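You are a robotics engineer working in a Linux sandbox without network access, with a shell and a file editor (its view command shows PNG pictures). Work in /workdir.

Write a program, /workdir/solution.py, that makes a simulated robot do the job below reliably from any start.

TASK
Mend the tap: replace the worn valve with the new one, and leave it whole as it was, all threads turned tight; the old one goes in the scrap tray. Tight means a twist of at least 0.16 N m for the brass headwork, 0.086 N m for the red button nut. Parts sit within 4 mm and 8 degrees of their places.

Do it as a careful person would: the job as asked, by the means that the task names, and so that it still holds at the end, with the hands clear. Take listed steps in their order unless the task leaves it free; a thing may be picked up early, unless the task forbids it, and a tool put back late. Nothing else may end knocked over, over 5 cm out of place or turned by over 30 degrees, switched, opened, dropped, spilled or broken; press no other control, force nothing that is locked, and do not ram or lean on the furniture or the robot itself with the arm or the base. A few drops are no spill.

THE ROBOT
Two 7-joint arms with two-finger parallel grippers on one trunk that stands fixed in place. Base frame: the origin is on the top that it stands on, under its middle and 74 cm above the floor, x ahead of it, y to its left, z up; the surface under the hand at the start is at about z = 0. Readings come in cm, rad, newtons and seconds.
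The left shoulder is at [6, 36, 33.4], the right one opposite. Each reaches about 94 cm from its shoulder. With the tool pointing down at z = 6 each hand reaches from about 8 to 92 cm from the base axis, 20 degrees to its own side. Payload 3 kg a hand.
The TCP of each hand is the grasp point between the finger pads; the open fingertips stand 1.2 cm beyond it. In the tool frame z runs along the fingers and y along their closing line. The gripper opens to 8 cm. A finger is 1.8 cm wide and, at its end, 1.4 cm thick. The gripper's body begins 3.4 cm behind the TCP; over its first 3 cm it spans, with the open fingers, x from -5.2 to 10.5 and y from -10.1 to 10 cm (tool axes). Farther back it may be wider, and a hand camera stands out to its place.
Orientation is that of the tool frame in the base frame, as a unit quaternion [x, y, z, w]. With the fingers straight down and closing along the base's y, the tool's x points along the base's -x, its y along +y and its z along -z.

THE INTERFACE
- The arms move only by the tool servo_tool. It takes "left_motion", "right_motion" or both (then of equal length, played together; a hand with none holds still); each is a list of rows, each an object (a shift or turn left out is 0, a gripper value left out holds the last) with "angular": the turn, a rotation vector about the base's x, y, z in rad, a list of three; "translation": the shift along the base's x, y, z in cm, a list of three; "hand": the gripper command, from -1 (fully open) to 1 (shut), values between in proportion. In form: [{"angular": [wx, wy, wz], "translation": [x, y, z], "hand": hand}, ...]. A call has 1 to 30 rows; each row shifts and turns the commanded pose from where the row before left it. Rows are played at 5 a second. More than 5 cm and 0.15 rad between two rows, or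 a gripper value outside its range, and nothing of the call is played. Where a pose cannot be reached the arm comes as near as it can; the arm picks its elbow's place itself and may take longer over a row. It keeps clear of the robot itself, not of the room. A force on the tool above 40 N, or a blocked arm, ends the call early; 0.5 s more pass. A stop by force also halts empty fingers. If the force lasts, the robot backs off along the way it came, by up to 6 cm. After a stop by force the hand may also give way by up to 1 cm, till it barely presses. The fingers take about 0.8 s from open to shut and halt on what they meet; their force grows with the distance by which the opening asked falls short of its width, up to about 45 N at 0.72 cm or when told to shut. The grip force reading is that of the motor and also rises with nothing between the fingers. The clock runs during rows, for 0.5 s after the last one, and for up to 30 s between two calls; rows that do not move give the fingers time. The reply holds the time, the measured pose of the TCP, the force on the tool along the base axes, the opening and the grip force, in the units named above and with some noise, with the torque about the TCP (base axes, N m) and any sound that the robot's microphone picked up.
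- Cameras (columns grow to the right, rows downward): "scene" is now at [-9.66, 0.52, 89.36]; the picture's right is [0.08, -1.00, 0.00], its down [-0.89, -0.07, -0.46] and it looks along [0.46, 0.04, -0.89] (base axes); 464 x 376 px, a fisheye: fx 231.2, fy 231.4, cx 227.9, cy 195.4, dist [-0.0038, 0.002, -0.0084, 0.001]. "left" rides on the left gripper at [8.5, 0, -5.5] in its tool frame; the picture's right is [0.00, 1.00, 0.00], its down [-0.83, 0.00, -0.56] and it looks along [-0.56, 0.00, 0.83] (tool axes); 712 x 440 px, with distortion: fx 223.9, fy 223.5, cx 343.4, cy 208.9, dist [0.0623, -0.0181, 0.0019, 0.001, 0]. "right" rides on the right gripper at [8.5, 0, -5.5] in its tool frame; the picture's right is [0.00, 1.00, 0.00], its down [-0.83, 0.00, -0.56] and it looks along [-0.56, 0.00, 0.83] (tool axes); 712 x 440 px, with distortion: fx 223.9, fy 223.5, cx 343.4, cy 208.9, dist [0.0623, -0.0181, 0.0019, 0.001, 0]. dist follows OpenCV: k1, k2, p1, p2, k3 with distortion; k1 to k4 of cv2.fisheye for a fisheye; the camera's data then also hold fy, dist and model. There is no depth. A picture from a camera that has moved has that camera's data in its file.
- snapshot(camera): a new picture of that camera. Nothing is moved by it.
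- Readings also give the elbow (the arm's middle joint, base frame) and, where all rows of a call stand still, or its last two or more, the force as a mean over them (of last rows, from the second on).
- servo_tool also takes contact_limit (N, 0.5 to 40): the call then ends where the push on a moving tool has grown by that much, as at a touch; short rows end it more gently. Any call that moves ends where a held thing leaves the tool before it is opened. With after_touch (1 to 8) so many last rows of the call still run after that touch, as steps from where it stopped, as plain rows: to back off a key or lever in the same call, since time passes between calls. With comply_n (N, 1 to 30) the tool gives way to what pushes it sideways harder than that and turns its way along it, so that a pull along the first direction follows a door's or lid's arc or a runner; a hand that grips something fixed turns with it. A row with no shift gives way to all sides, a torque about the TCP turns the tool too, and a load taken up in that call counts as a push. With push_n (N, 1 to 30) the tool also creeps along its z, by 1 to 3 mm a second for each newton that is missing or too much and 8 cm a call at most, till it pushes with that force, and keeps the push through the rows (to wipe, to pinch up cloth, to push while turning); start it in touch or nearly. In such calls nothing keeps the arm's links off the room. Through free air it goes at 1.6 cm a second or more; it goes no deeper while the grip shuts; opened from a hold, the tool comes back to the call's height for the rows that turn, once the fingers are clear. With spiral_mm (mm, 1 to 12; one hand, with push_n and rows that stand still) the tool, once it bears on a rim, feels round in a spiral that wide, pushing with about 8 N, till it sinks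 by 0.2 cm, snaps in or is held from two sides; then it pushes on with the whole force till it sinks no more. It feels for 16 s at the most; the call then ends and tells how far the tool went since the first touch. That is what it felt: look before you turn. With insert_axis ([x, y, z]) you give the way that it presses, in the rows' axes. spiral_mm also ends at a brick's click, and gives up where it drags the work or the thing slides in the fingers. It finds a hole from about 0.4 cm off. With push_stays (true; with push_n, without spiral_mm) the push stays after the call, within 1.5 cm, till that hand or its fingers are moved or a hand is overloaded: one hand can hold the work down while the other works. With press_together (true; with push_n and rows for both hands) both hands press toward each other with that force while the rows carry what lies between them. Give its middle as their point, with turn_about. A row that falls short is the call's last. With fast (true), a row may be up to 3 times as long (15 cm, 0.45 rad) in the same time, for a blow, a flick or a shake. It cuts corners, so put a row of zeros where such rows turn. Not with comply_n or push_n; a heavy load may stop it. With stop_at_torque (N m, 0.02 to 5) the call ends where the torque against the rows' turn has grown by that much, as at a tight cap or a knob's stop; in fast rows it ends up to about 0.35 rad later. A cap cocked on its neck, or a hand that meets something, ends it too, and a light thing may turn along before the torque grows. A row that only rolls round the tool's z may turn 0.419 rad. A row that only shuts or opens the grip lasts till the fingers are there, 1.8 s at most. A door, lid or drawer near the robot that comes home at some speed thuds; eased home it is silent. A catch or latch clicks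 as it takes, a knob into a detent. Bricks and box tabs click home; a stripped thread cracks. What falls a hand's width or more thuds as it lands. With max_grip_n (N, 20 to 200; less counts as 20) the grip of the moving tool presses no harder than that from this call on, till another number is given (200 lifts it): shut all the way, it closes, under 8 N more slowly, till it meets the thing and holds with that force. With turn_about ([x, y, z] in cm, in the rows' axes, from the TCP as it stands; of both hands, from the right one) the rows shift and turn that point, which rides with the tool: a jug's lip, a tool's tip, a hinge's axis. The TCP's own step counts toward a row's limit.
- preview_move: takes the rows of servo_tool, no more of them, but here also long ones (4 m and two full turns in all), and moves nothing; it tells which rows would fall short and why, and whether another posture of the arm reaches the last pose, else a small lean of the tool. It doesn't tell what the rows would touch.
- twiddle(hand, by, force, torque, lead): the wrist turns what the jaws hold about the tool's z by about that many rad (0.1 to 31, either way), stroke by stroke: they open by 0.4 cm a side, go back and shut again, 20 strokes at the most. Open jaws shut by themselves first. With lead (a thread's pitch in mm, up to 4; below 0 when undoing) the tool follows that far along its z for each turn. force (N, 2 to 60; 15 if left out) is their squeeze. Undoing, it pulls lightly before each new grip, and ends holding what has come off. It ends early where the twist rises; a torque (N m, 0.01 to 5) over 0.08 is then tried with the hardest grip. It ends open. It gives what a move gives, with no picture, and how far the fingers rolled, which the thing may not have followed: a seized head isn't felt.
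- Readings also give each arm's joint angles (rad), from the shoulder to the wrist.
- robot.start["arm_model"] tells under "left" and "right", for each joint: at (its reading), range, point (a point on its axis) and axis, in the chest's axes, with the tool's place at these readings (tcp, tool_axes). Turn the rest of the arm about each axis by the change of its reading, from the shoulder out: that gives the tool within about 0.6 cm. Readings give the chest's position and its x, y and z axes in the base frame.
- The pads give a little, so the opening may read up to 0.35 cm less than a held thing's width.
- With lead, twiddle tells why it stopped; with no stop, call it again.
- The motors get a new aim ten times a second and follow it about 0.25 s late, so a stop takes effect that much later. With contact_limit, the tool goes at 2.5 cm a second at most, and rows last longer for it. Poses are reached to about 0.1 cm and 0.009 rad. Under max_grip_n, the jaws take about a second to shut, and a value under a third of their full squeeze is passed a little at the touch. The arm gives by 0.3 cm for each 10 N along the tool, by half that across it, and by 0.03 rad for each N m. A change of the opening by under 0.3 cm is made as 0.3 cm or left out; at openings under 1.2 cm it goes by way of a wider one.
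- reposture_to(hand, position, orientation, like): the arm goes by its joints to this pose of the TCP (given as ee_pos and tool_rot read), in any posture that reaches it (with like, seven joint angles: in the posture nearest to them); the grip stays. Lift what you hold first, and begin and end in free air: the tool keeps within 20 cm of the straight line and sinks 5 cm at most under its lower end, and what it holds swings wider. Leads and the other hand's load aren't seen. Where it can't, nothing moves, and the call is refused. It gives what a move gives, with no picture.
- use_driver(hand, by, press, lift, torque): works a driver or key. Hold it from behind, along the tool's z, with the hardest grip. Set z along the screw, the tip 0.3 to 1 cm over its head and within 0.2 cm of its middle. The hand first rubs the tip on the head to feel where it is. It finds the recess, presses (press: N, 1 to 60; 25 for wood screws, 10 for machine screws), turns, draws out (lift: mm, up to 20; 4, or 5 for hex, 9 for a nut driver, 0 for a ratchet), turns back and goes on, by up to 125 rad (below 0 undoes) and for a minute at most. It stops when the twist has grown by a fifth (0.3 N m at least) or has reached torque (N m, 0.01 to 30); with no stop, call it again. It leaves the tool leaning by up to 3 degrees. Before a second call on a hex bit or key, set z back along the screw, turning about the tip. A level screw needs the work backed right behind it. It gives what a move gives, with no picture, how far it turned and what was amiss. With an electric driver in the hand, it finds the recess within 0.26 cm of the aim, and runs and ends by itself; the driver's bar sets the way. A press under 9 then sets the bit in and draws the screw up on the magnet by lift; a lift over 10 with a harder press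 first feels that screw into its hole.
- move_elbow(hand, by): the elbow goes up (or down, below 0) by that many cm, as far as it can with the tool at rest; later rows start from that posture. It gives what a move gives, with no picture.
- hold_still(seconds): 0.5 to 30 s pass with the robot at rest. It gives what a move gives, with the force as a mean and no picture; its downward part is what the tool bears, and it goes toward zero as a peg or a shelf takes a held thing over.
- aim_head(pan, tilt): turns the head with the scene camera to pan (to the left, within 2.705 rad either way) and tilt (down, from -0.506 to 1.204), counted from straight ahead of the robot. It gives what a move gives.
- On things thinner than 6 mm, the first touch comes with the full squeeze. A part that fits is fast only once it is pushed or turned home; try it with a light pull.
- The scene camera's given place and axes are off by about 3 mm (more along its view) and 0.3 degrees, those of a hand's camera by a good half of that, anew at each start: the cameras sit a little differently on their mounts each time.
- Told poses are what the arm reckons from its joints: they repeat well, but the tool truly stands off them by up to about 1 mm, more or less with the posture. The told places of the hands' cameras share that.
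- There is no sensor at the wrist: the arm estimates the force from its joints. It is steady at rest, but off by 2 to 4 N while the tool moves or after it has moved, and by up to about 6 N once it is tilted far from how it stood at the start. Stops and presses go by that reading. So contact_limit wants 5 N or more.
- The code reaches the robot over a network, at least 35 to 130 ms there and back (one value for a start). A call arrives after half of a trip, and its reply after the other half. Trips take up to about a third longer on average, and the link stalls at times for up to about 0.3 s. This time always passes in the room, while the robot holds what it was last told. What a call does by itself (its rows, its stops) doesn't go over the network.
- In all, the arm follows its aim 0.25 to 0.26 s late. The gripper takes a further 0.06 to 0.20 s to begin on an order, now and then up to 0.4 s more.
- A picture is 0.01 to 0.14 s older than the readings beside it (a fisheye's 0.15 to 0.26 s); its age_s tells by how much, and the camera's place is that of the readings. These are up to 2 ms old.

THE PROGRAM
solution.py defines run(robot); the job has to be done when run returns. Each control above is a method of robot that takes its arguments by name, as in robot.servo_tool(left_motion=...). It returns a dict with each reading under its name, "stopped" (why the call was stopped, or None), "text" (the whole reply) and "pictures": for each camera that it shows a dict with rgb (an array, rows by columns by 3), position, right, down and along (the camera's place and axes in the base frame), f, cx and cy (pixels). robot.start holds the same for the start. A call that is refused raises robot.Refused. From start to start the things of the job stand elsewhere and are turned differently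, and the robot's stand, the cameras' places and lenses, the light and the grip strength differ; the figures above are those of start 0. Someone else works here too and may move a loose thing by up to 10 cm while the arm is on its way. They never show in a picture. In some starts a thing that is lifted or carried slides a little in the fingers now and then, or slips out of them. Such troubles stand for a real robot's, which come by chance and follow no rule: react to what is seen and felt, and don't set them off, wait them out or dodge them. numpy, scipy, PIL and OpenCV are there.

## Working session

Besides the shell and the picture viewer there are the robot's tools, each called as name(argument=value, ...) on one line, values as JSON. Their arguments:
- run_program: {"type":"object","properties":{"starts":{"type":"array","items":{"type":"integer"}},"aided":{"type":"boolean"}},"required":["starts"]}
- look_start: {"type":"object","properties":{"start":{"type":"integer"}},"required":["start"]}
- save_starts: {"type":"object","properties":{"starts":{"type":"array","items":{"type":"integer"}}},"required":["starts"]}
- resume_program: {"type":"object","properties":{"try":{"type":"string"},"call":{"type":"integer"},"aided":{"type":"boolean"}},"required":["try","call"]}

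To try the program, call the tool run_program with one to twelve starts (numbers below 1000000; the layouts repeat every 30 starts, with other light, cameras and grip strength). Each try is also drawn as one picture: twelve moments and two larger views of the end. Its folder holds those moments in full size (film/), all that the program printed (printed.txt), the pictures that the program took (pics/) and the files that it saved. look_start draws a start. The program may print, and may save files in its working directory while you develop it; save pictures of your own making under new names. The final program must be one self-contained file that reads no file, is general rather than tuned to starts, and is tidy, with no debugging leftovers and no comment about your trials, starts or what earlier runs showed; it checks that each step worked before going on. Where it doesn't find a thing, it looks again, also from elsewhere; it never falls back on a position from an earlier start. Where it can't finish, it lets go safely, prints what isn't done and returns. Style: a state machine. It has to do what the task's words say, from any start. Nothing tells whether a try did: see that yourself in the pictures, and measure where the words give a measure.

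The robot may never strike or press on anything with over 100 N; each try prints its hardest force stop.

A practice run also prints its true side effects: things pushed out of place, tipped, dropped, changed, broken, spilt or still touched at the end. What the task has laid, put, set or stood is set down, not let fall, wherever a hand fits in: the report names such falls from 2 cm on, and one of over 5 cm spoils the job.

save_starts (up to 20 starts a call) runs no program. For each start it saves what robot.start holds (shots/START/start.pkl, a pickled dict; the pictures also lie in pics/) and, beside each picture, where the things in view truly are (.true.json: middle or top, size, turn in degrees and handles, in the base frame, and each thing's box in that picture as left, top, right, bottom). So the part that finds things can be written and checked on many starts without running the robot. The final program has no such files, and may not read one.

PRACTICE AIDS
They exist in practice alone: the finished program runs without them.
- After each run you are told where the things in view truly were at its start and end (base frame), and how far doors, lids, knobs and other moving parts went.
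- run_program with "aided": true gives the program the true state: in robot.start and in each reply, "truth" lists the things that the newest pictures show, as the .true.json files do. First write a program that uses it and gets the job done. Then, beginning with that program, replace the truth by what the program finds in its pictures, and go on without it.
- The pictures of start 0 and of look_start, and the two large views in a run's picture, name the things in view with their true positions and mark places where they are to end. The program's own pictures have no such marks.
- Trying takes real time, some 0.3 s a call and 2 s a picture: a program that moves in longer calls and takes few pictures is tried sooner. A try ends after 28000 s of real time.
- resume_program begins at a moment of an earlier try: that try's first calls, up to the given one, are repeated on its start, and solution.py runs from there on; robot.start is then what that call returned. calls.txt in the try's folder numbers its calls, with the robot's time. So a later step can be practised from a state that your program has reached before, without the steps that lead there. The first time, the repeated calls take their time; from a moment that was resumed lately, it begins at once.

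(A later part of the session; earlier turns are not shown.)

```bash
cd /workdir; cat dev/s/c_things.py dev/s/d_room.py
```

```text
# --------------------------------------------------------------------------------------------------
# The things of the job
# --------------------------------------------------------------------------------------------------

def strokes(lines, spacing):
    """Lines through points, cut into short strokes: an array by stroke, end and axis."""
    pieces = []
    for line in map(np.array, lines):
        for start, end in zip(line, line[1:]):
            points = np.linspace(start, end, int(np.linalg.norm(end - start) / spacing) + 2)
            pieces.append(np.stack([points[:-1], points[1:]], 1))
    return np.concatenate(pieces)


def ring(z, radius, sides=24):
    """A closed line round the upright axis; the radius is that of the circle inside it."""
    angles = (2 * np.arange(sides + 1) + 1) * math.pi / sides
    radius /= math.cos(math.pi / sides)
    return np.stack([radius * np.cos(angles), radius * np.sin(angles), np.full(sides + 1, z)], 1)


def rectangle(length, width):
    return ring(0, 0.5, 4) * [length, width, 1]


class Drawing:
    """A thing that is known by a few lines."""

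    def __init__(self, *lines, spacing=0.4):
        self.lines = strokes(lines, spacing)
        self.span = 1 + np.linalg.norm(self.lines[..., :2], axis=-1).max() + 2 * self.lines[..., 2].max()

    def outline(self, place, eye):
        return place.put(self.lines)


class Solid:
    """A turned part: its rims from the foot up, as (height, radius) or (height, radius, sides), further
    lines on it, the tilts at which it can rest, and the turn after which it looks the same again."""

    def __init__(self, rims, marks=(), tilts=(0.0,), symmetry=0.0):
        self.heights, self.radii = np.array([rim[:2] for rim in rims]).T
        self.height, self.tilts, self.symmetry = self.heights[-1], tilts, symmetry
        self.lines = strokes([*(ring(*rim) for rim in rims), *marks], 0.15)
        self.radius = np.linalg.norm(self.lines[..., :2], axis=-1).max()
        self.span = 1 + self.radius + self.height / 2
        self.half = np.array([0, 0, self.height / 2])

    def rest(self, tilt):
        """How high its middle lies over what it rests on."""
        points = self.lines[:, 0] - self.half
        return float(np.max(np.hypot(points[:, 0], points[:, 1]) * math.sin(tilt) - points[:, 2] * math.cos(tilt)))

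    def outline(self, place, eye):
        """The rims, marks and flanks that can be seen from the eye."""
        eye = place.rot.inv().apply(eye - place.middle) + self.half
        lines = [self.lines]
        for h0, r0, h1, r1 in zip(self.heights, self.radii, self.heights[1:], self.radii[1:]):
            graze = (r0 + (r1 - r0) / max(h1 - h0, 1e-3) * (eye[2] - h0)) / max(math.hypot(*eye[:2]), 1e-3)
            if h1 - h0 > 0.1 and abs(graze) < 1:
                sides = math.atan2(eye[1], eye[0]) + np.array([-1, 1]) * math.acos(graze)
                lines.append(strokes([[point(r0 * heading(side), h0), point(r1 * heading(side), h1)] for side in sides], 0.15))
        lines = np.concatenate(lines)
        rays = eye - lines.mean(1)
        probes = lines.mean(1) + np.geomspace(0.08, 6, 24)[:, None, None] * rays / np.linalg.norm(rays, axis=1)[:, None]
        inside = np.hypot(probes[..., 0], probes[..., 1]) < np.interp(probes[..., 2], self.heights, self.radii, 0, 0) - 0.02
        return place.put(lines[~inside.any(0)] - self.half)

    def evidence(self, plans, place):
        """What speaks for or against a place, besides the outline."""
        return 0.0


class Nut(Solid):
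    """The nut tells which way up it is by its red button."""

    def evidence(self, plans, place):
        button, axis = place.put(ring(0, 0.4) + self.half), place.rot.apply([0, 0, 1])
        reds = [np.mean(plan.sample(plan.tint(RED), button) > 0.25) for plan in plans
                if axis @ (plan.view.origin - place.middle) > 0.25 * np.linalg.norm(plan.view.origin - place.middle)]
        return 0.5 * (np.mean(reds) - 0.5) if reds else 0.0


class Handle(Solid):
    """The handle tells which way up it is by the seams in the underside of its hub."""
    SEAMS = strokes([[[0.45 * x, y, -0.65], [0.9 * x, y, -0.65]] for x in (-1, 1) for y in (-0.54, -0.34, 0.34, 0.54)], 0.1)

    def evidence(self, plans, place):
        if place.tilt == 0:
            return 0.0
        return max(np.mean([plan.score(replace(place, yaw=place.yaw + turn).put(self.SEAMS)) for plan in plans])
                   for turn in (0, QUARTER)) - 0.15


@dataclass(eq=False)
class Part:
    """A part of the tap. Its heights count from its foot."""
    name: str
    shape: Solid
    seat: float             # the level of its foot on the tap
    entry: float            # the level of its foot where it may first meet the tap
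    grip: float             # the TCP's height on it when it is held upright
    width: float            # the opening then
    opening: float          # the opening that passes over it
    side_grip: tuple        # the height at which it is held when it has fallen over, and the opening then
    shoulder: tuple         # the height of a face that the fingertips can feel on the tap, and the opening for that
    turns: int = 0          # of its thread
    pitch: float = 0.0
    squeeze: float = 0.0    # the grip to screw it in with, in N: the fingers slip well above the twist called for

    @property
    def mouth(self):
        """The level of its foot when it stands loose on the tap."""
        return self.seat + self.turns * self.pitch


SPOKE = np.array([[0.97, 0.45, 0.65], [1.6, 0.45, 0.65], [2.3, 0.65, 0.65], [2.72, 0.55, 0.65], [2.9, 0.25, 0.65]])
SPOKES = [Place(np.zeros(3), k * QUARTER).put(np.vstack([SPOKE, SPOKE[::-1] * [1, -1, 1]])) for k in range(4)]

NUT = Part('red button nut',
           Nut([(0, 0.68), (0.22, 0.9), (1.1, 0.9), (1.2, 0.73)], [ring(0, 0.3)], (0, QUARTER, math.pi)),
           seat=15.0, entry=15.6, grip=1.42, width=1.8, opening=2.9, side_grip=(0.6, 1.8), shoulder=(1.2, 0.0),
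           turns=6, pitch=0.095, squeeze=32)
HANDLE = Part('cross handle',
              Handle([(0, 0.96, 4), (1.3, 0.96, 4)], [*SPOKES, ring(0, 0.37, 4), ring(1.3, 0.37, 4)], (0, math.pi), QUARTER),
              seat=13.7, entry=15.6, grip=1.38, width=2.9, opening=6.0, side_grip=(0.65, 5.7), shoulder=(1.3, 1.3))
COLLAR = Part('spindle collar',
              Solid([(0, 1.02), (1.2, 1.02)], [ring(0, 0.62), ring(1.2, 0.62)], (0, QUARTER)),
              seat=12.5, entry=15.6, grip=1.4, width=2.0, opening=3.2, side_grip=(0.6, 2.0), shoulder=(1.2, 1.4))
COVER = Part('bell cover',
             Solid([(0, 2.05), (1.75, 2.05), (2.5, 1.7), (3.0, 0.62)], [ring(0, 1.7)], (0, QUARTER, 2.0, math.pi)),
             seat=9.5, entry=13.4, grip=2.8, width=4.0, opening=5.4, side_grip=(1.1, 4.0), shoulder=(2.95, 1.6))
HEADWORK = Part('brass headwork',
                Solid([(0, 1.1), (0.6, 1.1), (0.6, 1.3, 6), (2.2, 1.3, 6), (2.2, 0.87), (2.8, 0.87), (2.8, 0.52), (4.8, 0.52),
                       (4.8, 0.32, 4), (6.05, 0.32, 4), (6.05, 0.22), (6.7, 0.22)], (), (0, 1.815), math.pi),
                seat=8.9, entry=11.4, grip=3.6, width=1.75, opening=3.5, side_grip=(4.2, 1.0), shoulder=(2.2, 2.2),
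                turns=3, pitch=0.2, squeeze=200)
NEW_VALVE = Part('new valve',
                 Solid([(0, 1.05), (0.6, 1.05), (0.6, 0.3), (3.3, 0.3)], (), (0, 1.87)),
                 seat=8.1, entry=9.5, grip=2.9, width=0.55, opening=2.4, side_grip=(2.4, 0.55), shoulder=(3.3, 0.0))
WORN_VALVE = replace(NEW_VALVE, name='worn valve')
MENDED = [NEW_VALVE, HEADWORK, COVER, COLLAR, HANDLE, NUT]

BUTTON = Drawing(ring(0, 0.73), spacing=0.1)
PLATE = Drawing(rectangle(16, 14) + [1.5, 0, 0])
TRAY = Drawing(rectangle(12, 13))
BOARD = Drawing(rectangle(10, 10))
TUB = Drawing(rectangle(23, 30))
LEAFLET = Drawing([[8, -21, 15], [0, -21, 0], [0, 21, 0], [8, 21, 15]])
BUTTON_TOP, BODY_TOP, PLATE_TOP, TRAY_RIM, TRAY_FLOOR, BOARD_TOP, TUB_RIM = 16.2, 9.5, 2.3, 2.5, 0.4, 0.9, 9.0


def find_button(views, near, reach):
    """The red button on the whole tap, or None."""
    middle, redness = patch(views, RED, point(near, BUTTON_TOP), reach, 1.3)
    return locate(views, BUTTON, Place(middle), 0.4, cell=0.05) if redness > 0.3 else None


def fit_camera(sightings):
    """The tap's axis and the camera's error that best explain the button's places in uncorrected views."""
    def misses(unknowns):
        button, error = point(unknowns, BUTTON_TOP), np.append(unknowns[2:], [0, 0])
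        pixels = [np.subtract(View(view.picture, error).pixels(button)[:2], view.pixels(place.middle)[:2])
                  for view, place in sightings]
        return np.append(np.ravel(pixels) / 0.6, unknowns[2:] / np.repeat([0.17, 0.003], 3))

    unknowns = least_squares(misses, np.append(sightings[-1][1].xy, np.zeros(6)), loss='soft_l1', f_scale=2.0).x
    return unknowns[:2], np.append(unknowns[2:], [0, 0])


def find_part(views, shape, xy, floors, reach, cell=0.05, tilts=None):
    """The likeliest place and posture of a part that rests near xy on one of these levels."""
    found = []
    for floor, tilt in product(floors, tilts or shape.tilts):
        guess = Place(point(xy, floor + shape.rest(tilt)), 0.0, tilt)
        plans = [Plan(view, guess.middle, reach + shape.span, cell) for view in views]
        lying = 0 < tilt < math.pi
        for yaws in np.arange(0, TURN, TURN / 48).reshape(2, -1) if lying else [np.arange(0, shape.symmetry + 0.01, 0.1)]:
            place = match(plans, shape, guess, reach, yaws)
            found.append(replace(place, score=place.score + shape.evidence(plans, place)))
    return max(found, key=lambda place: place.score)


# --------------------------------------------------------------------------------------------------
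# The room: what stands where, and how low the hand may go
# --------------------------------------------------------------------------------------------------

def lattice(*spans, spacing=1.7):
    """Points that fill a box, given by its spans along x, y and z."""
    steps = [np.linspace(low, high, math.ceil(abs(high - low) / spacing) + 1) for low, high in spans]
    return np.stack(np.meshgrid(*steps), -1).reshape(-1, 3)


HAND = np.vstack([lattice((-2, 2), (-10.2, 10.2), (-3.4, -11.5)), lattice((-5.3, -3), (-1.8, 1.8), (-4.6, -8.1)),
                  lattice((7.6, 10.1), (-1.8, 1.8), (-4.9, -6)), lattice((3, 11.2), (-1.8, 1.8), (-6.7, -9.5)),
                  lattice((-4, 4), (-4, 4), (-10, -25), spacing=2.7)])
FINGER = np.vstack([lattice((-0.9, 0.9), (0, 1.4), (TIP, -1.5), spacing=0.5), lattice((-1, 1), (1, 2.6), (-1.6, -3.4), spacing=0.8)])
WRIST = lattice((-5, 5), (-5, 5), (-5, 5), spacing=2.5)
LOOSE_TOP = 7.0
TUB_TOP = 11.5


@dataclass
class Block:
    """An upright box on the table. With a slope, its top rises from its near side."""
    xy: np.ndarray
    yaw: float
    length: float
    width: float
    top: float
    slope: float = 1e4

    def local(self, points):
        return (points[..., :2] - self.xy) @ np.stack([heading(self.yaw), heading(self.yaw + QUARTER)], 1)

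    def gap(self, points):
        """How far outside it the points are, seen from above; below 0 inside."""
        beyond = np.abs(self.local(points)) - [self.length / 2, self.width / 2]
        return np.linalg.norm(np.maximum(beyond, 0), axis=-1) + np.minimum(beyond.max(-1), 0)

    def height(self, points, margin):
        ramp = self.slope * (self.local(points)[..., 0] + self.length / 2 + margin)
        return np.where(self.gap(points) < margin, np.minimum(self.top, ramp), 0.0)


@dataclass
class Hold:
    """How a part sits in the hand: its middle and axis in the tool frame, and its yaw less the hand's."""
    part: Part
    middle: np.ndarray
    axis: np.ndarray
    spin: float
    width: float

    @classmethod
    def of(cls, part, place, pose, width):
        back = pose.rot.inv()
        return cls(part, back.apply(place.middle - pose.pos), back.apply(place.rot.apply([0, 0, 1])), place.yaw - pose.yaw, width)

    def place(self, pose):
        axis = pose.rot.apply(self.axis)
        tilt = math.acos(np.clip(axis[2], -1, 1))
        yaw = math.atan2(axis[1], axis[0]) if math.sin(tilt) > 0.1 else pose.yaw + self.spin
        return Place(pose.pos + pose.rot.apply(self.middle), yaw, tilt)

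    def pose(self, xy, floor, yaw, lean):
        """The pose of the hand at which the part rests on a level at xy."""
        place = self.place(Pose(np.zeros(3), yaw, lean))
        return Pose(point(xy, floor + self.part.shape.rest(place.tilt)) - place.middle, yaw, lean)


class Room:
    """What is known of the things on the table."""

    def __init__(self):
        self.tap = self.tray = self.board = self.tub = self.leaflet = None
        self.stack = [WORN_VALVE, *MENDED[1:]]
        self.loose = {}
        self.bare = np.zeros((0, 2))

    def see_tray(self, views, near, reach):
        """Find the scrap tray by its colour and its rim. Tells whether it showed."""
        away_from_tub = (lambda xy: self.tub_block().gap(xy) > 6) if self.tub else (lambda xy: True)
        middle, _ = patch(views, ORANGE, point(near, TRAY_RIM), reach, 9.0, away_from_tub)
        tray = locate(views, TRAY, Place(middle), 4.0, np.arange(0, math.pi, 0.06), cell=0.15)
        if tray.score > 0.25:
            self.tray = tray
        return tray.score > 0.25

    def see_rest(self, views):
        """Find the spares board, the things that stand in the way, and the bare table."""
        def find(shape, middle, reach, yaws):
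            place = locate(views, shape, Place(np.array(middle, float)), reach, yaws)
            place = locate(views, shape, place, 4.0, place.yaw + np.linspace(-0.06, 0.06, 7))
            return place if place.score > 0.25 else None

        self.board = find(BOARD, [35, 5, BOARD_TOP], 45, np.arange(0, QUARTER, 0.06))
        self.tub = find(TUB, [50, 0, TUB_RIM], 35, np.arange(0, math.pi, 0.03))
        self.leaflet = find(LEAFLET, [45, 40, 0], 25, np.arange(-0.6, 0.6, 0.02))
        plans = [Plan(view, point(self.tap.xy, 0), 55, 0.5) for view in views]
        near = np.linalg.norm(plans[0].xy - self.tap.xy, axis=-1) < 25
        table = np.zeros(near.shape, bool)
        for plan in plans:
            smooth = cv2.erode(np.uint8((plan.steepness < 0.02) & plan.seen), np.ones((2, 2)))
            labels = cv2.connectedComponents(smooth, connectivity=4)[1]
            table |= labels == np.bincount(labels[near & (smooth > 0)], minlength=2)[1:].argmax() + 1
        table = cv2.morphologyEx(np.uint8(table), cv2.MORPH_CLOSE, np.ones((3, 3)))
        self.bare = plans[0].xy[::2, ::2][cv2.distanceTransform(table, cv2.DIST_L2, 3)[::2, ::2] > 8]

    def tub_block(self):
        return Block(self.tub.xy, self.tub.yaw, 23.5, 30.5, TUB_TOP)

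    def tray_block(self):
        return Block(self.tray.xy, self.tray.yaw, 12, 13, TRAY_FLOOR)

    def floors(self):
        """The blocks that a part can rest on."""
        floors = [Block(self.tap.xy + 1.5 * heading(self.tap.yaw), self.tap.yaw, 16, 14, PLATE_TOP)]
        if self.tray:
            floors.append(self.tray_block())
        if self.board:
            floors.append(Block(self.board.xy, self.board.yaw, 10, 10, BOARD_TOP))
        return floors

    def levels(self, xy):
        """The levels that a part at xy may rest on; near an edge there are two."""
        return sorted({max(float(floor.height(xy, margin)) for floor in self.floors()) for margin in (-0.8, 0.8)})

    def blocks(self, without=None):
        tap, top = self.tap, max([BODY_TOP] + [part.seat + part.shape.height for part in self.stack])
        across = 6.0 if HANDLE in self.stack else 4.4
        blocks = [*self.floors(), Block(tap.xy, tap.yaw, across, across, top),
                  Block(tap.xy + 4 * heading(tap.yaw), tap.yaw, 8, 2.6, BODY_TOP)]
        if self.tray:
            for yaw, (out, width) in zip(self.tray.yaw + QUARTER * np.arange(4), [(5.85, 13), (6.35, 12)] * 2):
                blocks.append(Block(self.tray.xy + out * heading(yaw), yaw, 0.7, width, TRAY_RIM))
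        if self.tub:
            blocks.append(self.tub_block())
        if self.leaflet:
            blocks.append(Block(self.leaflet.xy + 9.7 * heading(self.leaflet.yaw), self.leaflet.yaw, 19.4, 43, 27, 1.9))
        for part, place in self.loose.items():
            if part is not without:
                shape = part.shape
                length = 2 * shape.rest(abs(QUARTER - place.tilt))
                blocks.append(Block(place.xy, place.yaw, length, 2 * shape.radius, place.middle[2] + shape.rest(place.tilt)))
        return blocks

    def lowest(self, pose, opening, floor=0.0, margin=0.3, without=None, hold=None):
        """The lowest level of the TCP at which the hand is clear of the blocks and of a level floor."""
        rot, inward = pose.rot, (SHOULDER['right'] - pose.pos[:2]) / distance(pose.pos, SHOULDER['right'])
        leaning = rot * orientation(pose.yaw).inv()
        body = np.vstack([rot.apply(HAND), leaning.apply(point(8.8 * inward, 21)) + WRIST])
        finger = FINGER + [0, opening / 2, 0]
        fingers = rot.apply(np.vstack([finger, finger * [1, -1, 1]]))
        groups = [(body, margin + 0.7, 0.3), (fingers, margin, 0.08)]
        if hold:
            shape = hold.part.shape
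            groups.append((hold.place(pose).put(shape.lines[::3, 0] - shape.half) - pose.pos, margin + 0.7, 0.3))
        blocks = [block for block in self.blocks(without) if block.gap(pose.pos) < 32]
        return max(np.max(np.max([block.height(points + pose.pos, around) for block in blocks], 0, initial=floor) + over - points[:, 2])
                   for points, around, over in groups)

    def free_spots(self, part):
        """Places on the bare table with room for a part and for the hand round it, the nearest to the tap first."""
        spots = self.bare[np.abs(np.linalg.norm(self.bare - SHOULDER['right'], axis=1) - 48) < 18]
        for base in (np.zeros(2), SHOULDER['left']):
            spots = spots[np.linalg.norm(spots - base, axis=1) > 25]
        for block in self.blocks(without=part):
            spots = spots[block.gap(spots) > (10.5 if block.top > 4.2 else 3.2 + part.shape.radius)]
        return spots[np.argsort(np.linalg.norm(spots - self.tap.xy, axis=1))]

    def in_tray(self, part):
        return part in self.loose and self.tray_block().gap(self.loose[part].xy) < -0.8

    def could_lie_at(self, xy, part, view):
        """Whether something that shows at xy could be this part: no other part, and not hidden behind a block."""
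        if any(other is not part and distance(xy, place.xy) < other.shape.span for other, place in self.loose.items()):
            return False
        ray = np.linspace(point(xy, PLATE_TOP + 0.5), view.origin, 40)
        return all(np.all(block.height(ray, 0.3) < ray[:, 2]) for block in self.blocks(without=part))
```

```bash
cd /workdir; cat dev/s/b_see.py; cat dev/base.py; ls runs/029_start44 runs/029_start44/film
```

```text
# --------------------------------------------------------------------------------------------------
# Seeing. A picture of the hand camera is redrawn as the plan of a level plane. Things are found by
# laying the outline that they would have on the edges in that plan.
# --------------------------------------------------------------------------------------------------

class View:
    """A picture of the hand camera, put right by the error of the camera's told place.

    The error is a shift and a turn in the camera's own axes, then a shift along the base's x and y."""

    def __init__(self, picture, error):
        self.picture = picture
        told = np.array([picture['right'], picture['down'], picture['along']], float).T
        self.origin = np.asarray(picture['position'], float) + told @ error[:3] + point(error[6:], 0)
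        self.axes = told @ Rotation.from_rotvec(error[3:6]).as_matrix()

    def pixels(self, points):
        """Where points show in the picture, and whether they do so clear of the fingers."""
        picture = self.picture
        k1, k2, p1, p2, k3 = picture['dist']
        local = (points - self.origin) @ self.axes
        depth = np.maximum(local[..., 2], 1e-3)
        x, y = local[..., 0] / depth, local[..., 1] / depth
        square = np.minimum(x * x + y * y, 4.0)
        gain = 1 + square * (k1 + square * (k2 + square * k3))
        u = picture['cx'] + picture['f'] * (x * gain + 2 * p1 * x * y + p2 * (square + 2 * x * x))
        v = picture['cy'] + picture['fy'] * (y * gain + 2 * p2 * x * y + p1 * (square + 2 * y * y))
        rows, columns = picture['rgb'].shape[:2]
        return u, v, (square < 3.3) & (y < 0.24) & (u > 1) & (u < columns - 2) & (v > 1) & (v < rows - 2)

    def cast(self, points, z):
        """Where the rays from the camera through the points meet the level z."""
        rays = points - self.origin
        return self.origin[:2] + rays[..., :2] * (z - self.origin[2]) / rays[..., 2:]


class Plan:
    """A view redrawn on a level square round a middle. Its rows go along x, its columns along y."""

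    def __init__(self, view, middle, half, cell):
        self.view, self.z, self.cell, self.corner = view, middle[2], cell, middle[:2] - half
        steps = np.arange(round(2 * half / cell) + 1) * cell
        self.xy = self.corner + np.stack(np.meshgrid(steps, steps, indexing='ij'), -1)
        points = np.dstack([self.xy, np.full(self.xy.shape[:2], self.z)])
        u, v, self.seen = view.pixels(points)
        cells_a_pixel = np.linalg.norm(points - view.origin, axis=-1) / view.picture['f'] / cell
        blur = max(0.7, 0.5 / cells_a_pixel[len(steps) // 2, len(steps) // 2])
        smooth = cv2.GaussianBlur(np.asarray(view.picture['rgb'], np.float32), (0, 0), blur)
        rgb = cv2.remap(smooth, np.float32(u), np.float32(v), cv2.INTER_CUBIC, borderMode=cv2.BORDER_REPLICATE)
        self.tone = np.log(rgb.clip(0, 255) + 12)
        scale = np.float32(np.maximum(cells_a_pixel, 1) * self.seen / 8)[..., None]
        along_x, along_y = (cv2.Sobel(self.tone, cv2.CV_32F, *order) * scale for order in ((0, 1), (1, 0)))
        self.steepness = np.sqrt(np.mean(along_x ** 2 + along_y ** 2, -1))
        slopes = np.dstack([np.mean(along_x ** 2 - along_y ** 2, -1), np.mean(2 * along_x * along_y, -1)])
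        self.edges, self.ridges = (slopes / (self.steepness ** 2 + full ** 2)[..., None] for full in (0.03, 0.15))

    def tint(self, mix):
        """A mix of red over green and green over blue, which does not change with the brightness."""
        return np.float32(-np.diff(self.tone, axis=-1) @ mix * self.seen)

    def sample(self, field, points):
        """The values of a field on this plan where the points show."""
        return map_coordinates(field, ((self.view.cast(points, self.z) - self.corner) / self.cell).T, order=1)

    def wanted(self, outline):
        """The edge value that each stroke of an outline calls for, weighted by its length."""
        run = np.diff(self.view.cast(outline, self.z), axis=1)[:, 0]
        length, doubled = np.linalg.norm(run, axis=1), 2 * np.arctan2(run[:, 1], run[:, 0])
        return -np.stack([np.cos(doubled), np.sin(doubled)], 1) * (length / length.sum())[:, None]

    def score(self, outline, sharp=False):
        """How well the edges follow an outline, from about 0 to 1. Sharp favours their steepest line."""
        field, wanted = self.ridges if sharp else self.edges, self.wanted(outline)
        return float(sum(self.sample(field[..., k], outline.mean(1)) @ wanted[:, k] for k in (0, 1)))

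    def slide(self, outline, cells):
        """The scores of an outline shifted by up to so many cells either way."""
        places = np.round((self.view.cast(outline.mean(1), self.z) - self.corner) / self.cell).astype(int)
        low, size = places.min(0), np.ptp(places, axis=0) + 1
        stencil = np.zeros((*size, 2), np.float32)
        np.add.at(stencil, tuple((places - low).T), self.wanted(outline))
        crop = np.float32([[1, 0, cells - low[1]], [0, 1, cells - low[0]]])
        window = cv2.warpAffine(self.edges, crop, tuple(int(n) for n in size[::-1] + 2 * cells))
        return cv2.matchTemplate(window, stencil, cv2.TM_CCORR)


RED, ORANGE, BRASS = (1.0, -1.5), (1.0, 0.3), (-1.2, 1.0)


@dataclass
class Place:
    """A thing's middle, its yaw, how far its axis tilts towards that yaw, and how well it showed."""
    middle: np.ndarray
    yaw: float = 0.0
    tilt: float = 0.0
    score: float = 0.0

    @property
    def xy(self):
        return self.middle[:2]

    @property
    def rot(self):
        return Rotation.from_euler('yz', [self.tilt, self.yaw])

    def put(self, points):
        """Points given in the thing's own axes, in the base frame."""
        return points @ self.rot.as_matrix().T + self.middle


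def match(plans, shape, guess, reach, yaws=(0.0,)):
    """Where within reach of a guess, and at which of the yaws, a shape lies best on the edges."""
    cell = plans[0].cell
    cells, place = math.ceil(reach / cell), replace(guess, score=-math.inf)
    for yaw in yaws:
        scores = sum(plan.slide(shape.outline(replace(guess, yaw=yaw), plan.view.origin), cells) for plan in plans)
        if scores.max() > place.score:
            shift = (np.array(np.unravel_index(scores.argmax(), scores.shape)) - cells) * cell
            place = Place(guess.middle + point(shift, 0), yaw, guess.tilt, scores.max())

    def fit(change, sharp=True):
        moved = Place(place.middle + point(change, 0), change[2])
        return np.mean([plan.score(moved.put(outline), sharp) for plan, outline in zip(plans, outlines)])

    simplex = np.vstack([np.zeros(3), np.diag([2 * cell, 2 * cell, 0.04])])
    for _ in range(2):
        outlines = [shape.outline(place, plan.view.origin) - place.middle for plan in plans]
        best = minimize(lambda change: -fit(change), simplex[0], method='Nelder-Mead',
                        options={'initial_simplex': simplex, 'xatol': 0.005, 'fatol': 0.002}).x
        place = Place(place.middle + point(best, 0), place.yaw + best[2], place.tilt, fit(best, False))
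    return place


def locate(views, shape, guess, reach, yaws=(0.0,), cell=0.25):
    """Match a shape in views."""
    return match([Plan(view, guess.middle, reach + shape.span, cell) for view in views], shape, guess, reach, yaws)


def patch(views, mix, middle, half, size, allowed=lambda xy: True):
    """The middle of the patch of that size in which the views show most of a tint, and how much that is."""
    plans = [Plan(view, middle, half, size / 9) for view in views]
    votes = sum(cv2.GaussianBlur(plan.tint(mix).clip(0, 1), (0, 0), 2.5) for plan in plans) * allowed(plans[0].xy)
    return point(plans[0].xy.reshape(-1, 2)[votes.argmax()], middle[2]), votes.max()


def oddities(view, before, middle, half):
    """The places where small things stand out from their surroundings and from an earlier view, if any."""
    plan = Plan(view, middle, half, 0.16)
    earlier = Plan(before, middle, half, 0.16) if before else None
    tone = 40 * (plan.tone - earlier.tone + 3 if earlier else plan.tone)
    odd = np.abs(tone - cv2.medianBlur(np.uint8(tone.clip(0, 255)), 31)).max(-1) / 40
    odd = cv2.GaussianBlur(np.float32(odd * plan.seen * (earlier.seen if earlier else 1)), (0, 0), 4)
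    peaks = (odd == cv2.dilate(odd, np.ones((13, 13)))) & (odd > 0.07)
    return plan.xy[peaks][np.argsort(-odd[peaks])]
import sys, time; sys.path.insert(0,'/workdir/dev')
for _f in ('a_arm','b_see','c_things','d_room','e_job'): exec(compile(open('/workdir/dev/s/%s.py'%_f).read(),_f,'exec'))
from pk import load, mont, proj, crop, glob
R='/workdir/runs/'
def r2(v,n=2): return np.round(np.asarray(v,float),n).tolist()
def show(p): return p and '%s yaw %d tilt %d score %.2f' % (r2(p.middle), math.degrees(p.yaw), math.degrees(p.tilt), p.score)
def overlay(view, outline, half=60, sc=2.2, gamma=0.7):
    u,v,_=view.pixels(outline); c=np.array([u.mean(),v.mean()])
    M=np.array([[sc,0,half*sc-c[0]*sc],[0,sc,half*sc-c[1]*sc]])
    im=cv2.warpAffine(view.picture['rgb'],M,(int(2*half*sc),)*2,flags=cv2.INTER_CUBIC); im=((im/255)**gamma*255).astype(np.uint8)
    for a,b in zip(u.mean(1),v.mean(1)):
        x,y=M@[a,b,1]; 
        if 0<=x<im.shape[1]-1 and 0<=y<im.shape[0]-1: im[int(round(y)),int(round(x))]=(0,255,0)
    return im
PARTS={'nut':NUT,'handle':HANDLE,'collar':COLLAR,'cover':COVER,'headwork':HEADWORK,'valve':NEW_VALVE}
TRUE={'nut': 'red button nut', 'handle': 'cross handle', 'collar': 'black spindle collar', 'cover': 'bell cover', 'headwork': 'brass headwork', 'valve': 'new valve', 'worn': 'worn valve'}
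runs/029_start44:
001_survey_nut.pk
002_survey_nut.pk
003_survey_nut.pk
004_aim_nut.pk
005_aim_nut.pk
006_aim_nut.pk
007_aim_nut.pk
008_take_handle.pk
009_set_down_valve.pk
010_find_valve.pk
011_find_valve.pk
012_find_valve.pk
013_find_headwork.pk
014_fit_headwork.pk
015_tighten_headwork_headwork.pk
016_tighten_headwork_headwork.pk
017_find_cover.pk
018_find_collar.pk
019_find_handle.pk
020_find_nut.pk
021_find_nut.pk
022_fit_nut.pk
023_find_valve.pk
calls.txt
film
film.png
log.txt
pics
printed.txt
solution.py

runs/029_start44/film:
00_0s.png
01_45s.png
02_68s.png
03_106s.png
04_151s.png
05_211s.png
06_264s.png
07_364s.png
08_507s.png
09_658s.png
10_734s.png
11_849s.png
```

View /workdir/runs/029_start44/film.png

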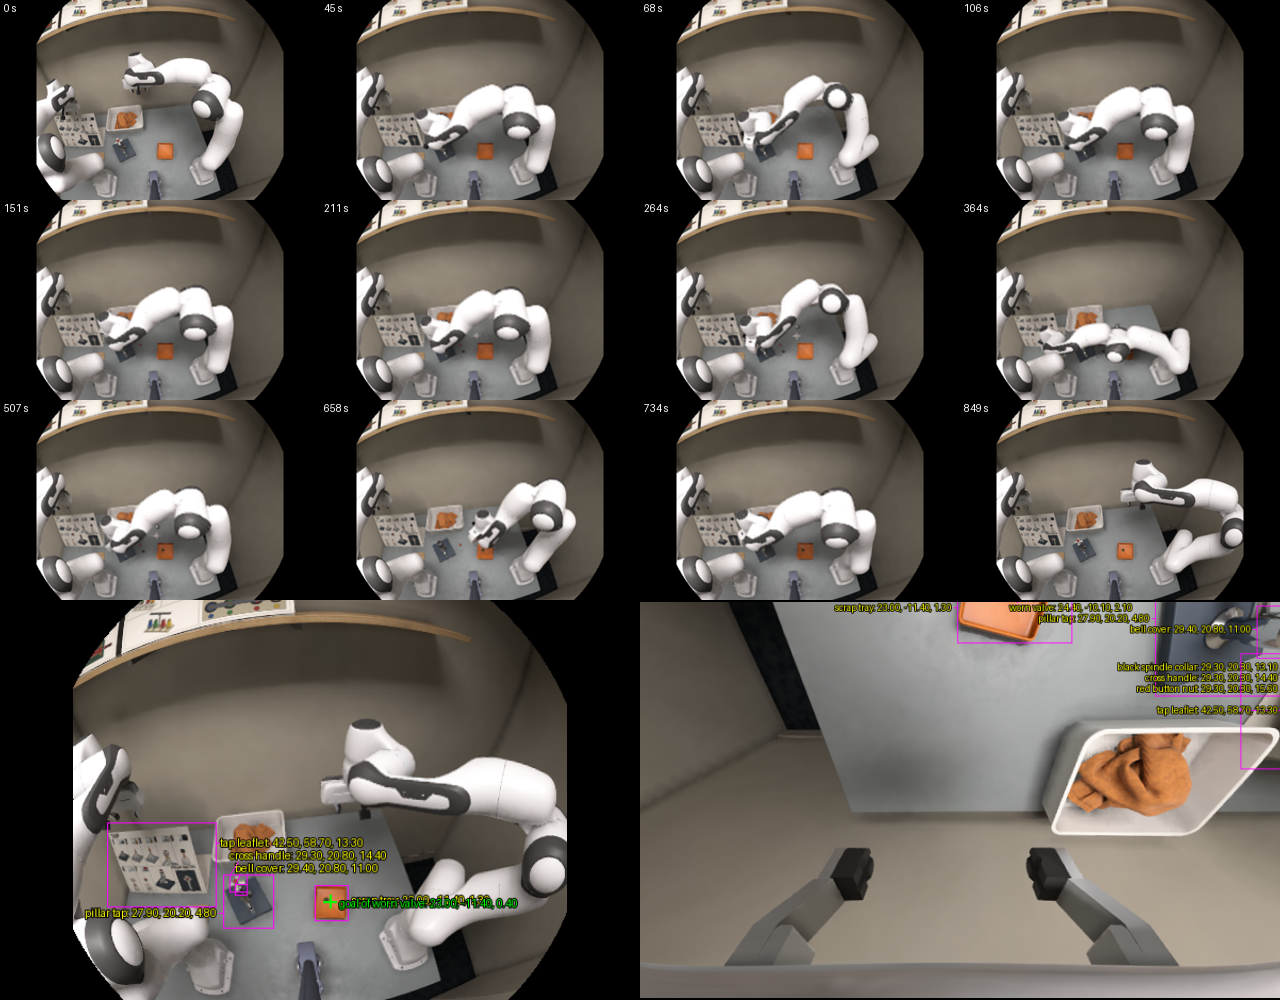

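```bash
cd /workdir; grep -n "passed its limit" runs/029*/log.txt | cut -c1-260; grep -n -B14 -A10 "passed its limit" runs/029_start44/log.txt | cut -c1-230; cat runs/029_start44/printed.txt
```

```text
runs/029_start44/log.txt:85:      .  130.1 servo 13  {'contact_limit': 6} [31.37, 6.79, 1.53] F [-0.4, 1.4, 0.4] T -0.07 w 1.76 q [0.2, 0.7, 0.7, 2.3, -1.0, 0.5, -2.2] stopped in row 12 (right hand): the force on the tool passed its limit at 40 N (the readin
71-      .  109.3 servo 13   [29.3, 20.8, 17.0] F [0.3, 4.6, -0.1] T -0.1 w 1.76 q [0.2, 0.7, 1.1, 1.9, -0.8, 1.0, -2.8] 
72-      centre [29.3, 20.75] [-0.07, -0.05]
73-      .  110.3 servo 1 [0.275]  [29.31, 20.68, 17.0] F [0.7, 1.4, -0.7] T -0.12 w 2.88 q [0.2, 0.7, 1.0, 1.9, -0.8, 1.0, -2.8] 
74-      .  113.5 servo 13   [29.3, 20.71, 17.02] F [0.8, -2.3, -1.2] T -0.07 w 2.88 q [1.0, 0.4, 0.2, 2.0, -0.1, 0.8, 1.8] 
75-      .  114.5 servo 1 [1.0] {'max_grip_n': 200} [29.32, 20.75, 16.99] F [1.2, -0.4, -1.0] T -0.1 w 1.76 q [1.0, 0.4, 0.2, 2.0, -0.1, 0.8, 1.8] 
76-      .  117.7 servo 13   [29.32, 20.72, 17.04] F [-0.1, 0.9, -1.2] T -0.15 w 1.76 q [0.2, 0.7, 1.0, 1.9, -0.8, 1.0, -2.8] 
77-      centre [29.31, 20.75] [-0.07, -0.05]
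78-      .  119.9 servo 8  {'contact_limit': 8} [29.31, 20.73, 17.73] F [-0.8, -0.5, 0.5] T -0.21 w 1.76 q [0.2, 0.7, 1.1, 1.9, -0.7, 1.0, -2.8] 
79-      .  121.0 servo 3   [29.3, 20.74, 19.24] F [-0.3, -0.9, -0.9] T -0.2 w 1.76 q [0.2, 0.7, 1.1, 1.9, -0.7, 1.0, -2.8] 
80- 121.0 SET_DOWN red button nut previews 0 cpu 14
81-   first_in_reach [31.37, 6.81, 1.48] yaw 3.91 lean 0.00
82-      .  122.9 servo 5   [31.34, 6.74, 18.05] F [-2.0, -1.6, 1.0] T -0.2 w 1.76 q [-0.3, 0.4, 1.3, 2.4, -0.5, 0.7, -2.5] 
83-      .  124.1 servo 3   [31.37, 6.74, 8.72] F [-0.8, -1.4, 0.1] T -0.04 w 1.76 q [0.0, 0.5, 0.9, 2.3, -0.8, 0.6, -2.3] 
84-      .  127.2 servo 12  {'contact_limit': 9} [31.39, 6.77, 2.95] F [-0.9, 0.5, -0.7] T -0.18 w 1.76 q [0.2, 0.7, 0.7, 2.3, -1.0, 0.5, -2.2] 
85:      .  130.1 servo 13  {'contact_limit': 6} [31.37, 6.79, 1.53] F [-0.4, 1.4, 0.4] T -0.07 w 1.76 q [0.2, 0.7, 0.7, 2.3, -1.0, 0.5, -2.2] stopped in row 12 (right hand): the force on the tool passed its limit at 40 N (the rea
86-      .  130.8 servo 1   [31.37, 6.79, 1.53] F [-0.5, 1.3, 0.3] T -0.07 w 1.76 q [0.2, 0.7, 0.7, 2.3, -1.0, 0.5, -2.2] 
87-      .  131.8 servo 1 [0.1499999999999999]  [31.39, 6.8, 1.55] F [-0.8, 1.1, 0.0] T -0.1 w 3.36 q [0.2, 0.7, 0.7, 2.3, -1.0, 0.5, -2.2] 
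88-      .  133.2 servo 4   [31.38, 6.76, 8.53] F [-1.0, 1.7, -0.2] T -0.11 w 3.36 q [0.0, 0.5, 0.9, 2.3, -0.8, 0.6, -2.3] 
89-      .  134.2 servo 2   [31.42, 6.82, 13.46] F [-0.5, -0.3, -1.6] T -0.26 w 3.36 q [-0.1, 0.4, 1.1, 2.4, -0.7, 0.7, -2.4] 
90-      .  136.2 servo 7   [37.97, -10.06, 28.0] F [-0.5, 0.8, 0.3] T -0.23 w 3.36 q [-1.4, 0.7, 2.1, 2.5, -0.6, 1.1, -2.5] 
91-      .  140.7 repos 0  {'hand': 'right', 'position': [38.0, -9.999999999999995, 28.0], 'orientation': [-0.9707102898548623, -0.24025306068786986, 0.0, -0.0], 'like': [0.6823165548747482, 0.661, 0.0, 2.545, 0.0, 1.075, -2.94452
92- 140.7 TAKE cross handle previews 1 cpu 14
93-   first_in_reach [24.0, 17.95, 22.11] yaw 3.63 lean 0.00
94-      .  143.6 servo 10 [-1.0]  [24.01, 17.9, 22.11] F [-0.8, -1.8, 0.0] T -0.18 w 7.96 q [0.9, 0.2, 0.3, 2.1, -0.1, 0.8, -2.3] 
95-      find_part 1 [29.35, 20.76, 14.35] yaw 23 tilt 0 score 0.64
red button nut: stopped in row 4 (right hand): the held thing left the tool; the commanded pose is now the measured one
The tap is mended and the worn valve is in the scrap tray.
```

```bash
cd /workdir; grep -n "130\.\|127\.2" runs/029_start44/calls.txt | cut -c1-600; echo; grep -h "passed its limit" runs/0[12]*/log.txt | cut -c1-300 | tail -20
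```

```text
65:65 127.2 s servo_tool
66:66 130.1 s servo_tool
67:67 130.8 s servo_tool

      .  489.4 servo 1 [1.0] {'max_grip_n': 200} [23.72, 16.57, 12.48] F [-0.5, -1.7, 2.9] T 0.24 w 1.76 q [0.6, 0.4, 0.6, 2.2, -0.4, 0.6, -0.9] stopped in row 1 (right hand): the force on the tool passed its limit at 40 N (the reading
      .  159.2 servo 12  {'contact_limit': 6} [37.85, -13.19, 1.34] F [0.3, 1.3, 1.1] T -0.01 w 2.96 q [0.4, 0.4, 0.1, 2.7, -0.4, 0.1, -2.1] stopped in row 12 (right hand): the force on the tool passed its limit at 40 N (the readin
      .  130.1 servo 13  {'contact_limit': 6} [31.37, 6.79, 1.53] F [-0.4, 1.4, 0.4] T -0.07 w 1.76 q [0.2, 0.7, 0.7, 2.3, -1.0, 0.5, -2.2] stopped in row 12 (right hand): the force on the tool passed its limit at 40 N (the readin
```

```bash
cd /workdir; awk '/TAKE brass/{f=1} f{print} /SET_DOWN brass/{if(f)exit}' runs/029_start32/log.txt | grep -v centre | cut -c1-200 | sed 's/ q \[[^]]*\]//' | head -60; echo ------; awk '/SCREW brass/{f=1} f{print; n++} n>12{exit}' runs/029_start56/log.txt | cut -c1-220| sed 's/ q \[[^]]*\]//'
```

```text
 222.2 TAKE brass headwork previews 5 cpu 15
      .  223.4 servo 3   [45.32, -17.64, 17.62] F [0.0, -0.2, 0.7] T 0.01 w 5.55 
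      .  230.0 servo 30 [0.44999999999999996]  [24.91, 8.46, 17.59] F [0.0, -1.2, -0.3] T 0.06 w 2.25 
      .  230.8 servo 1   [24.24, 9.25, 17.6] F [-0.5, -0.8, -0.7] T 0.0 w 2.25 
      .  233.8 servo 12  {'contact_limit': 7} [24.23, 9.27, 12.88] F [0.1, -0.4, 0.5] T 0.14 w 2.25 
      .  235.6 servo 8  {'contact_limit': 6} [24.28, 9.32, 12.34] F [-1.0, -0.9, 1.3] T 0.09 w 2.25 stopped in row 6 (right hand): the force on the tool changed 
   feel foot-seat -0.04
      .  236.4 servo 1   [24.25, 9.31, 12.57] F [0.6, -0.5, -0.7] T -0.07 w 2.25 
      .  237.4 servo 1 [0.125]  [24.25, 9.31, 12.56] F [0.5, -0.4, -0.7] T -0.06 w 3.54 
      .  238.2 servo 1  {'contact_limit': 9} [24.25, 9.31, 12.56] F [0.5, -0.4, -0.7] T -0.06 w 3.54 
 238.2 UNSCREW brass headwork previews 5 cpu 15
      .  239.3 servo 1 [1.0] {'max_grip_n': 200} [24.25, 9.31, 12.56] F [0.6, -0.4, -0.6] T -0.07 w 1.68 
      .  241.1 servo 6   [24.27, 9.28, 12.58] F [-1.7, -1.6, 3.4] T -0.04 w 1.68 
      .  244.0 servo 11   [24.32, 9.3, 12.72] F [-0.3, -1.1, 0.0] T 0.04 w 1.68 
      .  245.0 servo 1 [0.125]  [24.32, 9.31, 12.72] F [-0.2, -0.4, 0.2] T 0.03 w 3.48 
      .  248.2 servo 13   [24.23, 9.35, 12.66] F [-1.2, -0.7, 0.3] T -0.06 w 3.48 
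      .  249.2 servo 1 [1.0] {'max_grip_n': 200} [24.25, 9.33, 12.66] F [-0.6, -0.7, 0.4] T -0.11 w 1.71 
      .  252.4 servo 13   [24.32, 9.36, 12.82] F [1.3, 1.7, -1.7] T 0.04 w 1.71 
      .  253.4 servo 1 [0.125]  [24.26, 9.28, 12.82] F [-0.4, 0.7, -0.8] T 0.04 w 3.51 
      .  256.6 servo 13   [24.3, 9.29, 12.82] F [-1.3, -0.2, 0.3] T 0.16 w 3.51 
      .  257.9 servo 1 [1.0] {'max_grip_n': 200} [24.32, 9.27, 12.82] F [-0.6, -0.2, 0.1] T 0.11 w 1.74 
      .  261.1 servo 13   [24.33, 9.29, 12.99] F [-1.1, -1.1, -0.7] T -0.04 w 1.71 
      .  262.1 servo 1 [0.125]  [24.34, 9.29, 12.99] F [-0.5, -0.6, -0.8] T -0.05 w 3.51 
      .  265.2 servo 13   [24.3, 9.28, 13.04] F [-0.8, -1.0, 0.1] T -0.05 w 3.51 
      .  266.5 servo 1 [1.0] {'max_grip_n': 200} [24.28, 9.32, 12.99] F [0.1, 0.3, -0.7] T 0.01 w 1.65 
      .  269.7 servo 13   [24.29, 9.34, 13.12] F [-0.6, -1.1, 0.1] T 0.0 w 1.65 
      .  271.9 servo 8  {'contact_limit': 8} [24.24, 9.32, 13.89] F [-0.4, -0.1, -1.3] T 0.02 w 1.65 
      .  273.1 servo 3   [24.31, 9.29, 15.28] F [0.6, -0.2, -1.0] T -0.08 w 0.99 
   TROUBLE in unscrew : it has slipped out of the fingers
 273.1 RECOVER brass headwork previews 5 cpu 15
      .  273.9 servo 1   [24.32, 9.28, 15.28] F [0.2, 0.1, -3.8] T -0.04 w 0.99 
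      .  275.1 servo 1 [0.125]  [24.31, 9.32, 15.36] F [-0.1, 0.2, -1.4] T -0.05 w 3.48 
      .  276.3 servo 3   [24.27, 9.29, 15.36] F [0.4, -1.0, -1.7] T 0.13 w 3.48 
      .  277.3 servo 1 [0.44999999999999996]  [24.27, 9.29, 15.35] F [0.3, -1.0, -1.8] T 0.13 w 2.19 
      .  279.3 servo 7  {'contact_limit': 7} [24.23, 9.31, 12.91] F [-1.3, 0.3, 0.1] T 0.03 w 2.19 
      .  280.4 servo 8  {'contact_limit': 6} [24.24, 9.3, 12.9] F [-1.3, 0.0, 0.1] T -0.02 w 2.19 stopped in row 2 (right hand): the force on the tool changed 
   feel foot-seat 0.52
      .  281.4 servo 2   [24.2, 9.25, 17.55] F [0.3, -1.3, -1.5] T -0.08 w 2.19 
      .  283.6 servo 8   [37.98, -10.02, 28.0] F [-0.6, -0.4, -1.2] T -0.02 w 2.19 
      .  288.1 repos 0  {'hand': 'right', 'position': [38.0, -10.000000000000002, 28.0], 'orientation': [-0.9708363534668679, -0.23974314335795907, 0.0, -0.0], 'like': [0.6823165548747481, 0.874, 0.0,
 288.1 TAKE brass headwork previews 5 cpu 15
      .  294.7 servo 30 [0.44999999999999996]  [25.11, 8.09, 18.32] F [0.0, -0.6, -0.2] T 0.02 w 2.19 
      .  295.7 servo 2   [24.3, 9.33, 17.65] F [0.3, -0.2, -0.5] T -0.03 w 2.19 
      .  298.7 servo 12  {'contact_limit': 7} [24.29, 9.3, 12.91] F [0.2, -0.5, -0.3] T 0.1 w 2.19 
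      .  299.8 servo 8  {'contact_limit': 6} [24.32, 9.31, 12.9] F [0.0, -0.7, 0.4] T 0.16 w 2.19 stopped in row 3 (right hand): the force on the tool changed by
   feel foot-seat 0.52
      .  300.6 servo 1   [24.31, 9.3, 13.08] F [-0.1, -0.4, 0.3] T 0.11 w 2.19 
      .  302.0 servo 1 [0.125]  [24.31, 9.31, 13.08] F [0.0, -0.4, 0.3] T 0.11 w 3.48 
      .  302.8 servo 1  {'contact_limit': 9} [24.3, 9.29, 12.97] F [0.4, -0.1, 0.2] T 0.06 w 3.48 
 302.8 UNSCREW brass headwork previews 5 cpu 15
      .  304.0 servo 1 [1.0] {'max_grip_n': 200} [24.29, 9.29, 12.97] F [0.3, -0.6, 0.1] T 0.07 w 1.77 
      .  305.8 servo 6   [24.33, 9.29, 13.05] F [0.0, 0.2, -0.8] T -0.23 w 1.74 
      .  308.6 servo 11   [24.34, 9.32, 13.29] F [-1.2, -1.7, 3.9] T -0.05 w 1.68 
      .  310.4 servo 9  {'contact_limit': 8} [24.34, 9.34, 13.31] F [-0.5, -0.6, -1.5] T 0.06 w 1.65 stopped in row 6 (right hand): the force on the tool chang
      .  311.4 servo 1 [0.125]  [24.34, 9.34, 13.3] F [-0.6, -0.6, -0.6] T 0.07 w 3.45 
      .  314.6 servo 13   [24.31, 9.3, 13.37] F [-0.9, -0.1, -0.6] T 0.02 w 3.45 
      .  315.8 servo 1 [1.0] {'max_grip_n': 200} [24.33, 9.29, 13.23] F [-1.2, 0.0, 0.3] T -0.05 w 1.71 
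      .  319.0 servo 13   [24.29, 9.26, 13.3] F [-0.2, 0.2, -1.1] T -0.02 w 1.71 
      .  321.0 servo 7  {'contact_limit': 8} [24.29, 9.25, 13.99] F [-0.6, -0.5, -2.3] T -0.09 w 1.71 
      .  322.2 servo 3   [24.29, 9.28, 15.44] F [1.0, -0.5, -1.4] T -0.07 w 1.71 
------
 239.4 UNSCREW brass headwork previews 5 cpu 15
      .  240.6 servo 1 [1.0] {'max_grip_n': 200} [31.23, 9.49, 12.46] F [2.6, 0.5, -0.2] T 0.12 w 1.71 
      .  242.3 servo 6   [31.21, 9.47, 12.48] F [2.3, 0.2, -0.5] T -0.07 w 1.69 
      .  245.2 servo 11   [31.23, 9.47, 12.61] F [0.0, 0.6, -4.3] T -0.16 w 1.69 
      centre [31.23, 9.46] [-0.02, 0.06]
      .  246.2 servo 1 [0.125]  [31.21, 9.49, 12.71] F [0.0, 0.8, -1.1] T -0.1 w 3.49 
      .  249.3 servo 13   [31.29, 9.54, 12.68] F [1.5, 0.0, -1.0] T -0.06 w 3.49 
      .  250.5 servo 1 [1.0] {'max_grip_n': 200} [31.24, 9.48, 12.62] F [2.0, -0.7, 0.4] T 0.05 w 1.73 
      .  253.7 servo 13   [31.21, 9.46, 12.77] F [2.2, -0.8, 0.2] T 0.05 w 1.73 
      centre [31.23, 9.46] [-0.02, 0.06]
      .  254.7 servo 1 [0.125]  [31.21, 9.46, 12.77] F [2.4, -0.2, 0.0] T 0.05 w 3.52 
      .  257.8 servo 13   [31.28, 9.49, 12.84] F [1.0, 0.6, -0.4] T -0.02 w 3.52 
      .  258.8 servo 1 [1.0] {'max_grip_n': 200} [31.23, 9.47, 12.82] F [-0.3, -0.1, 0.2] T -0.06 w 1.74 
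```

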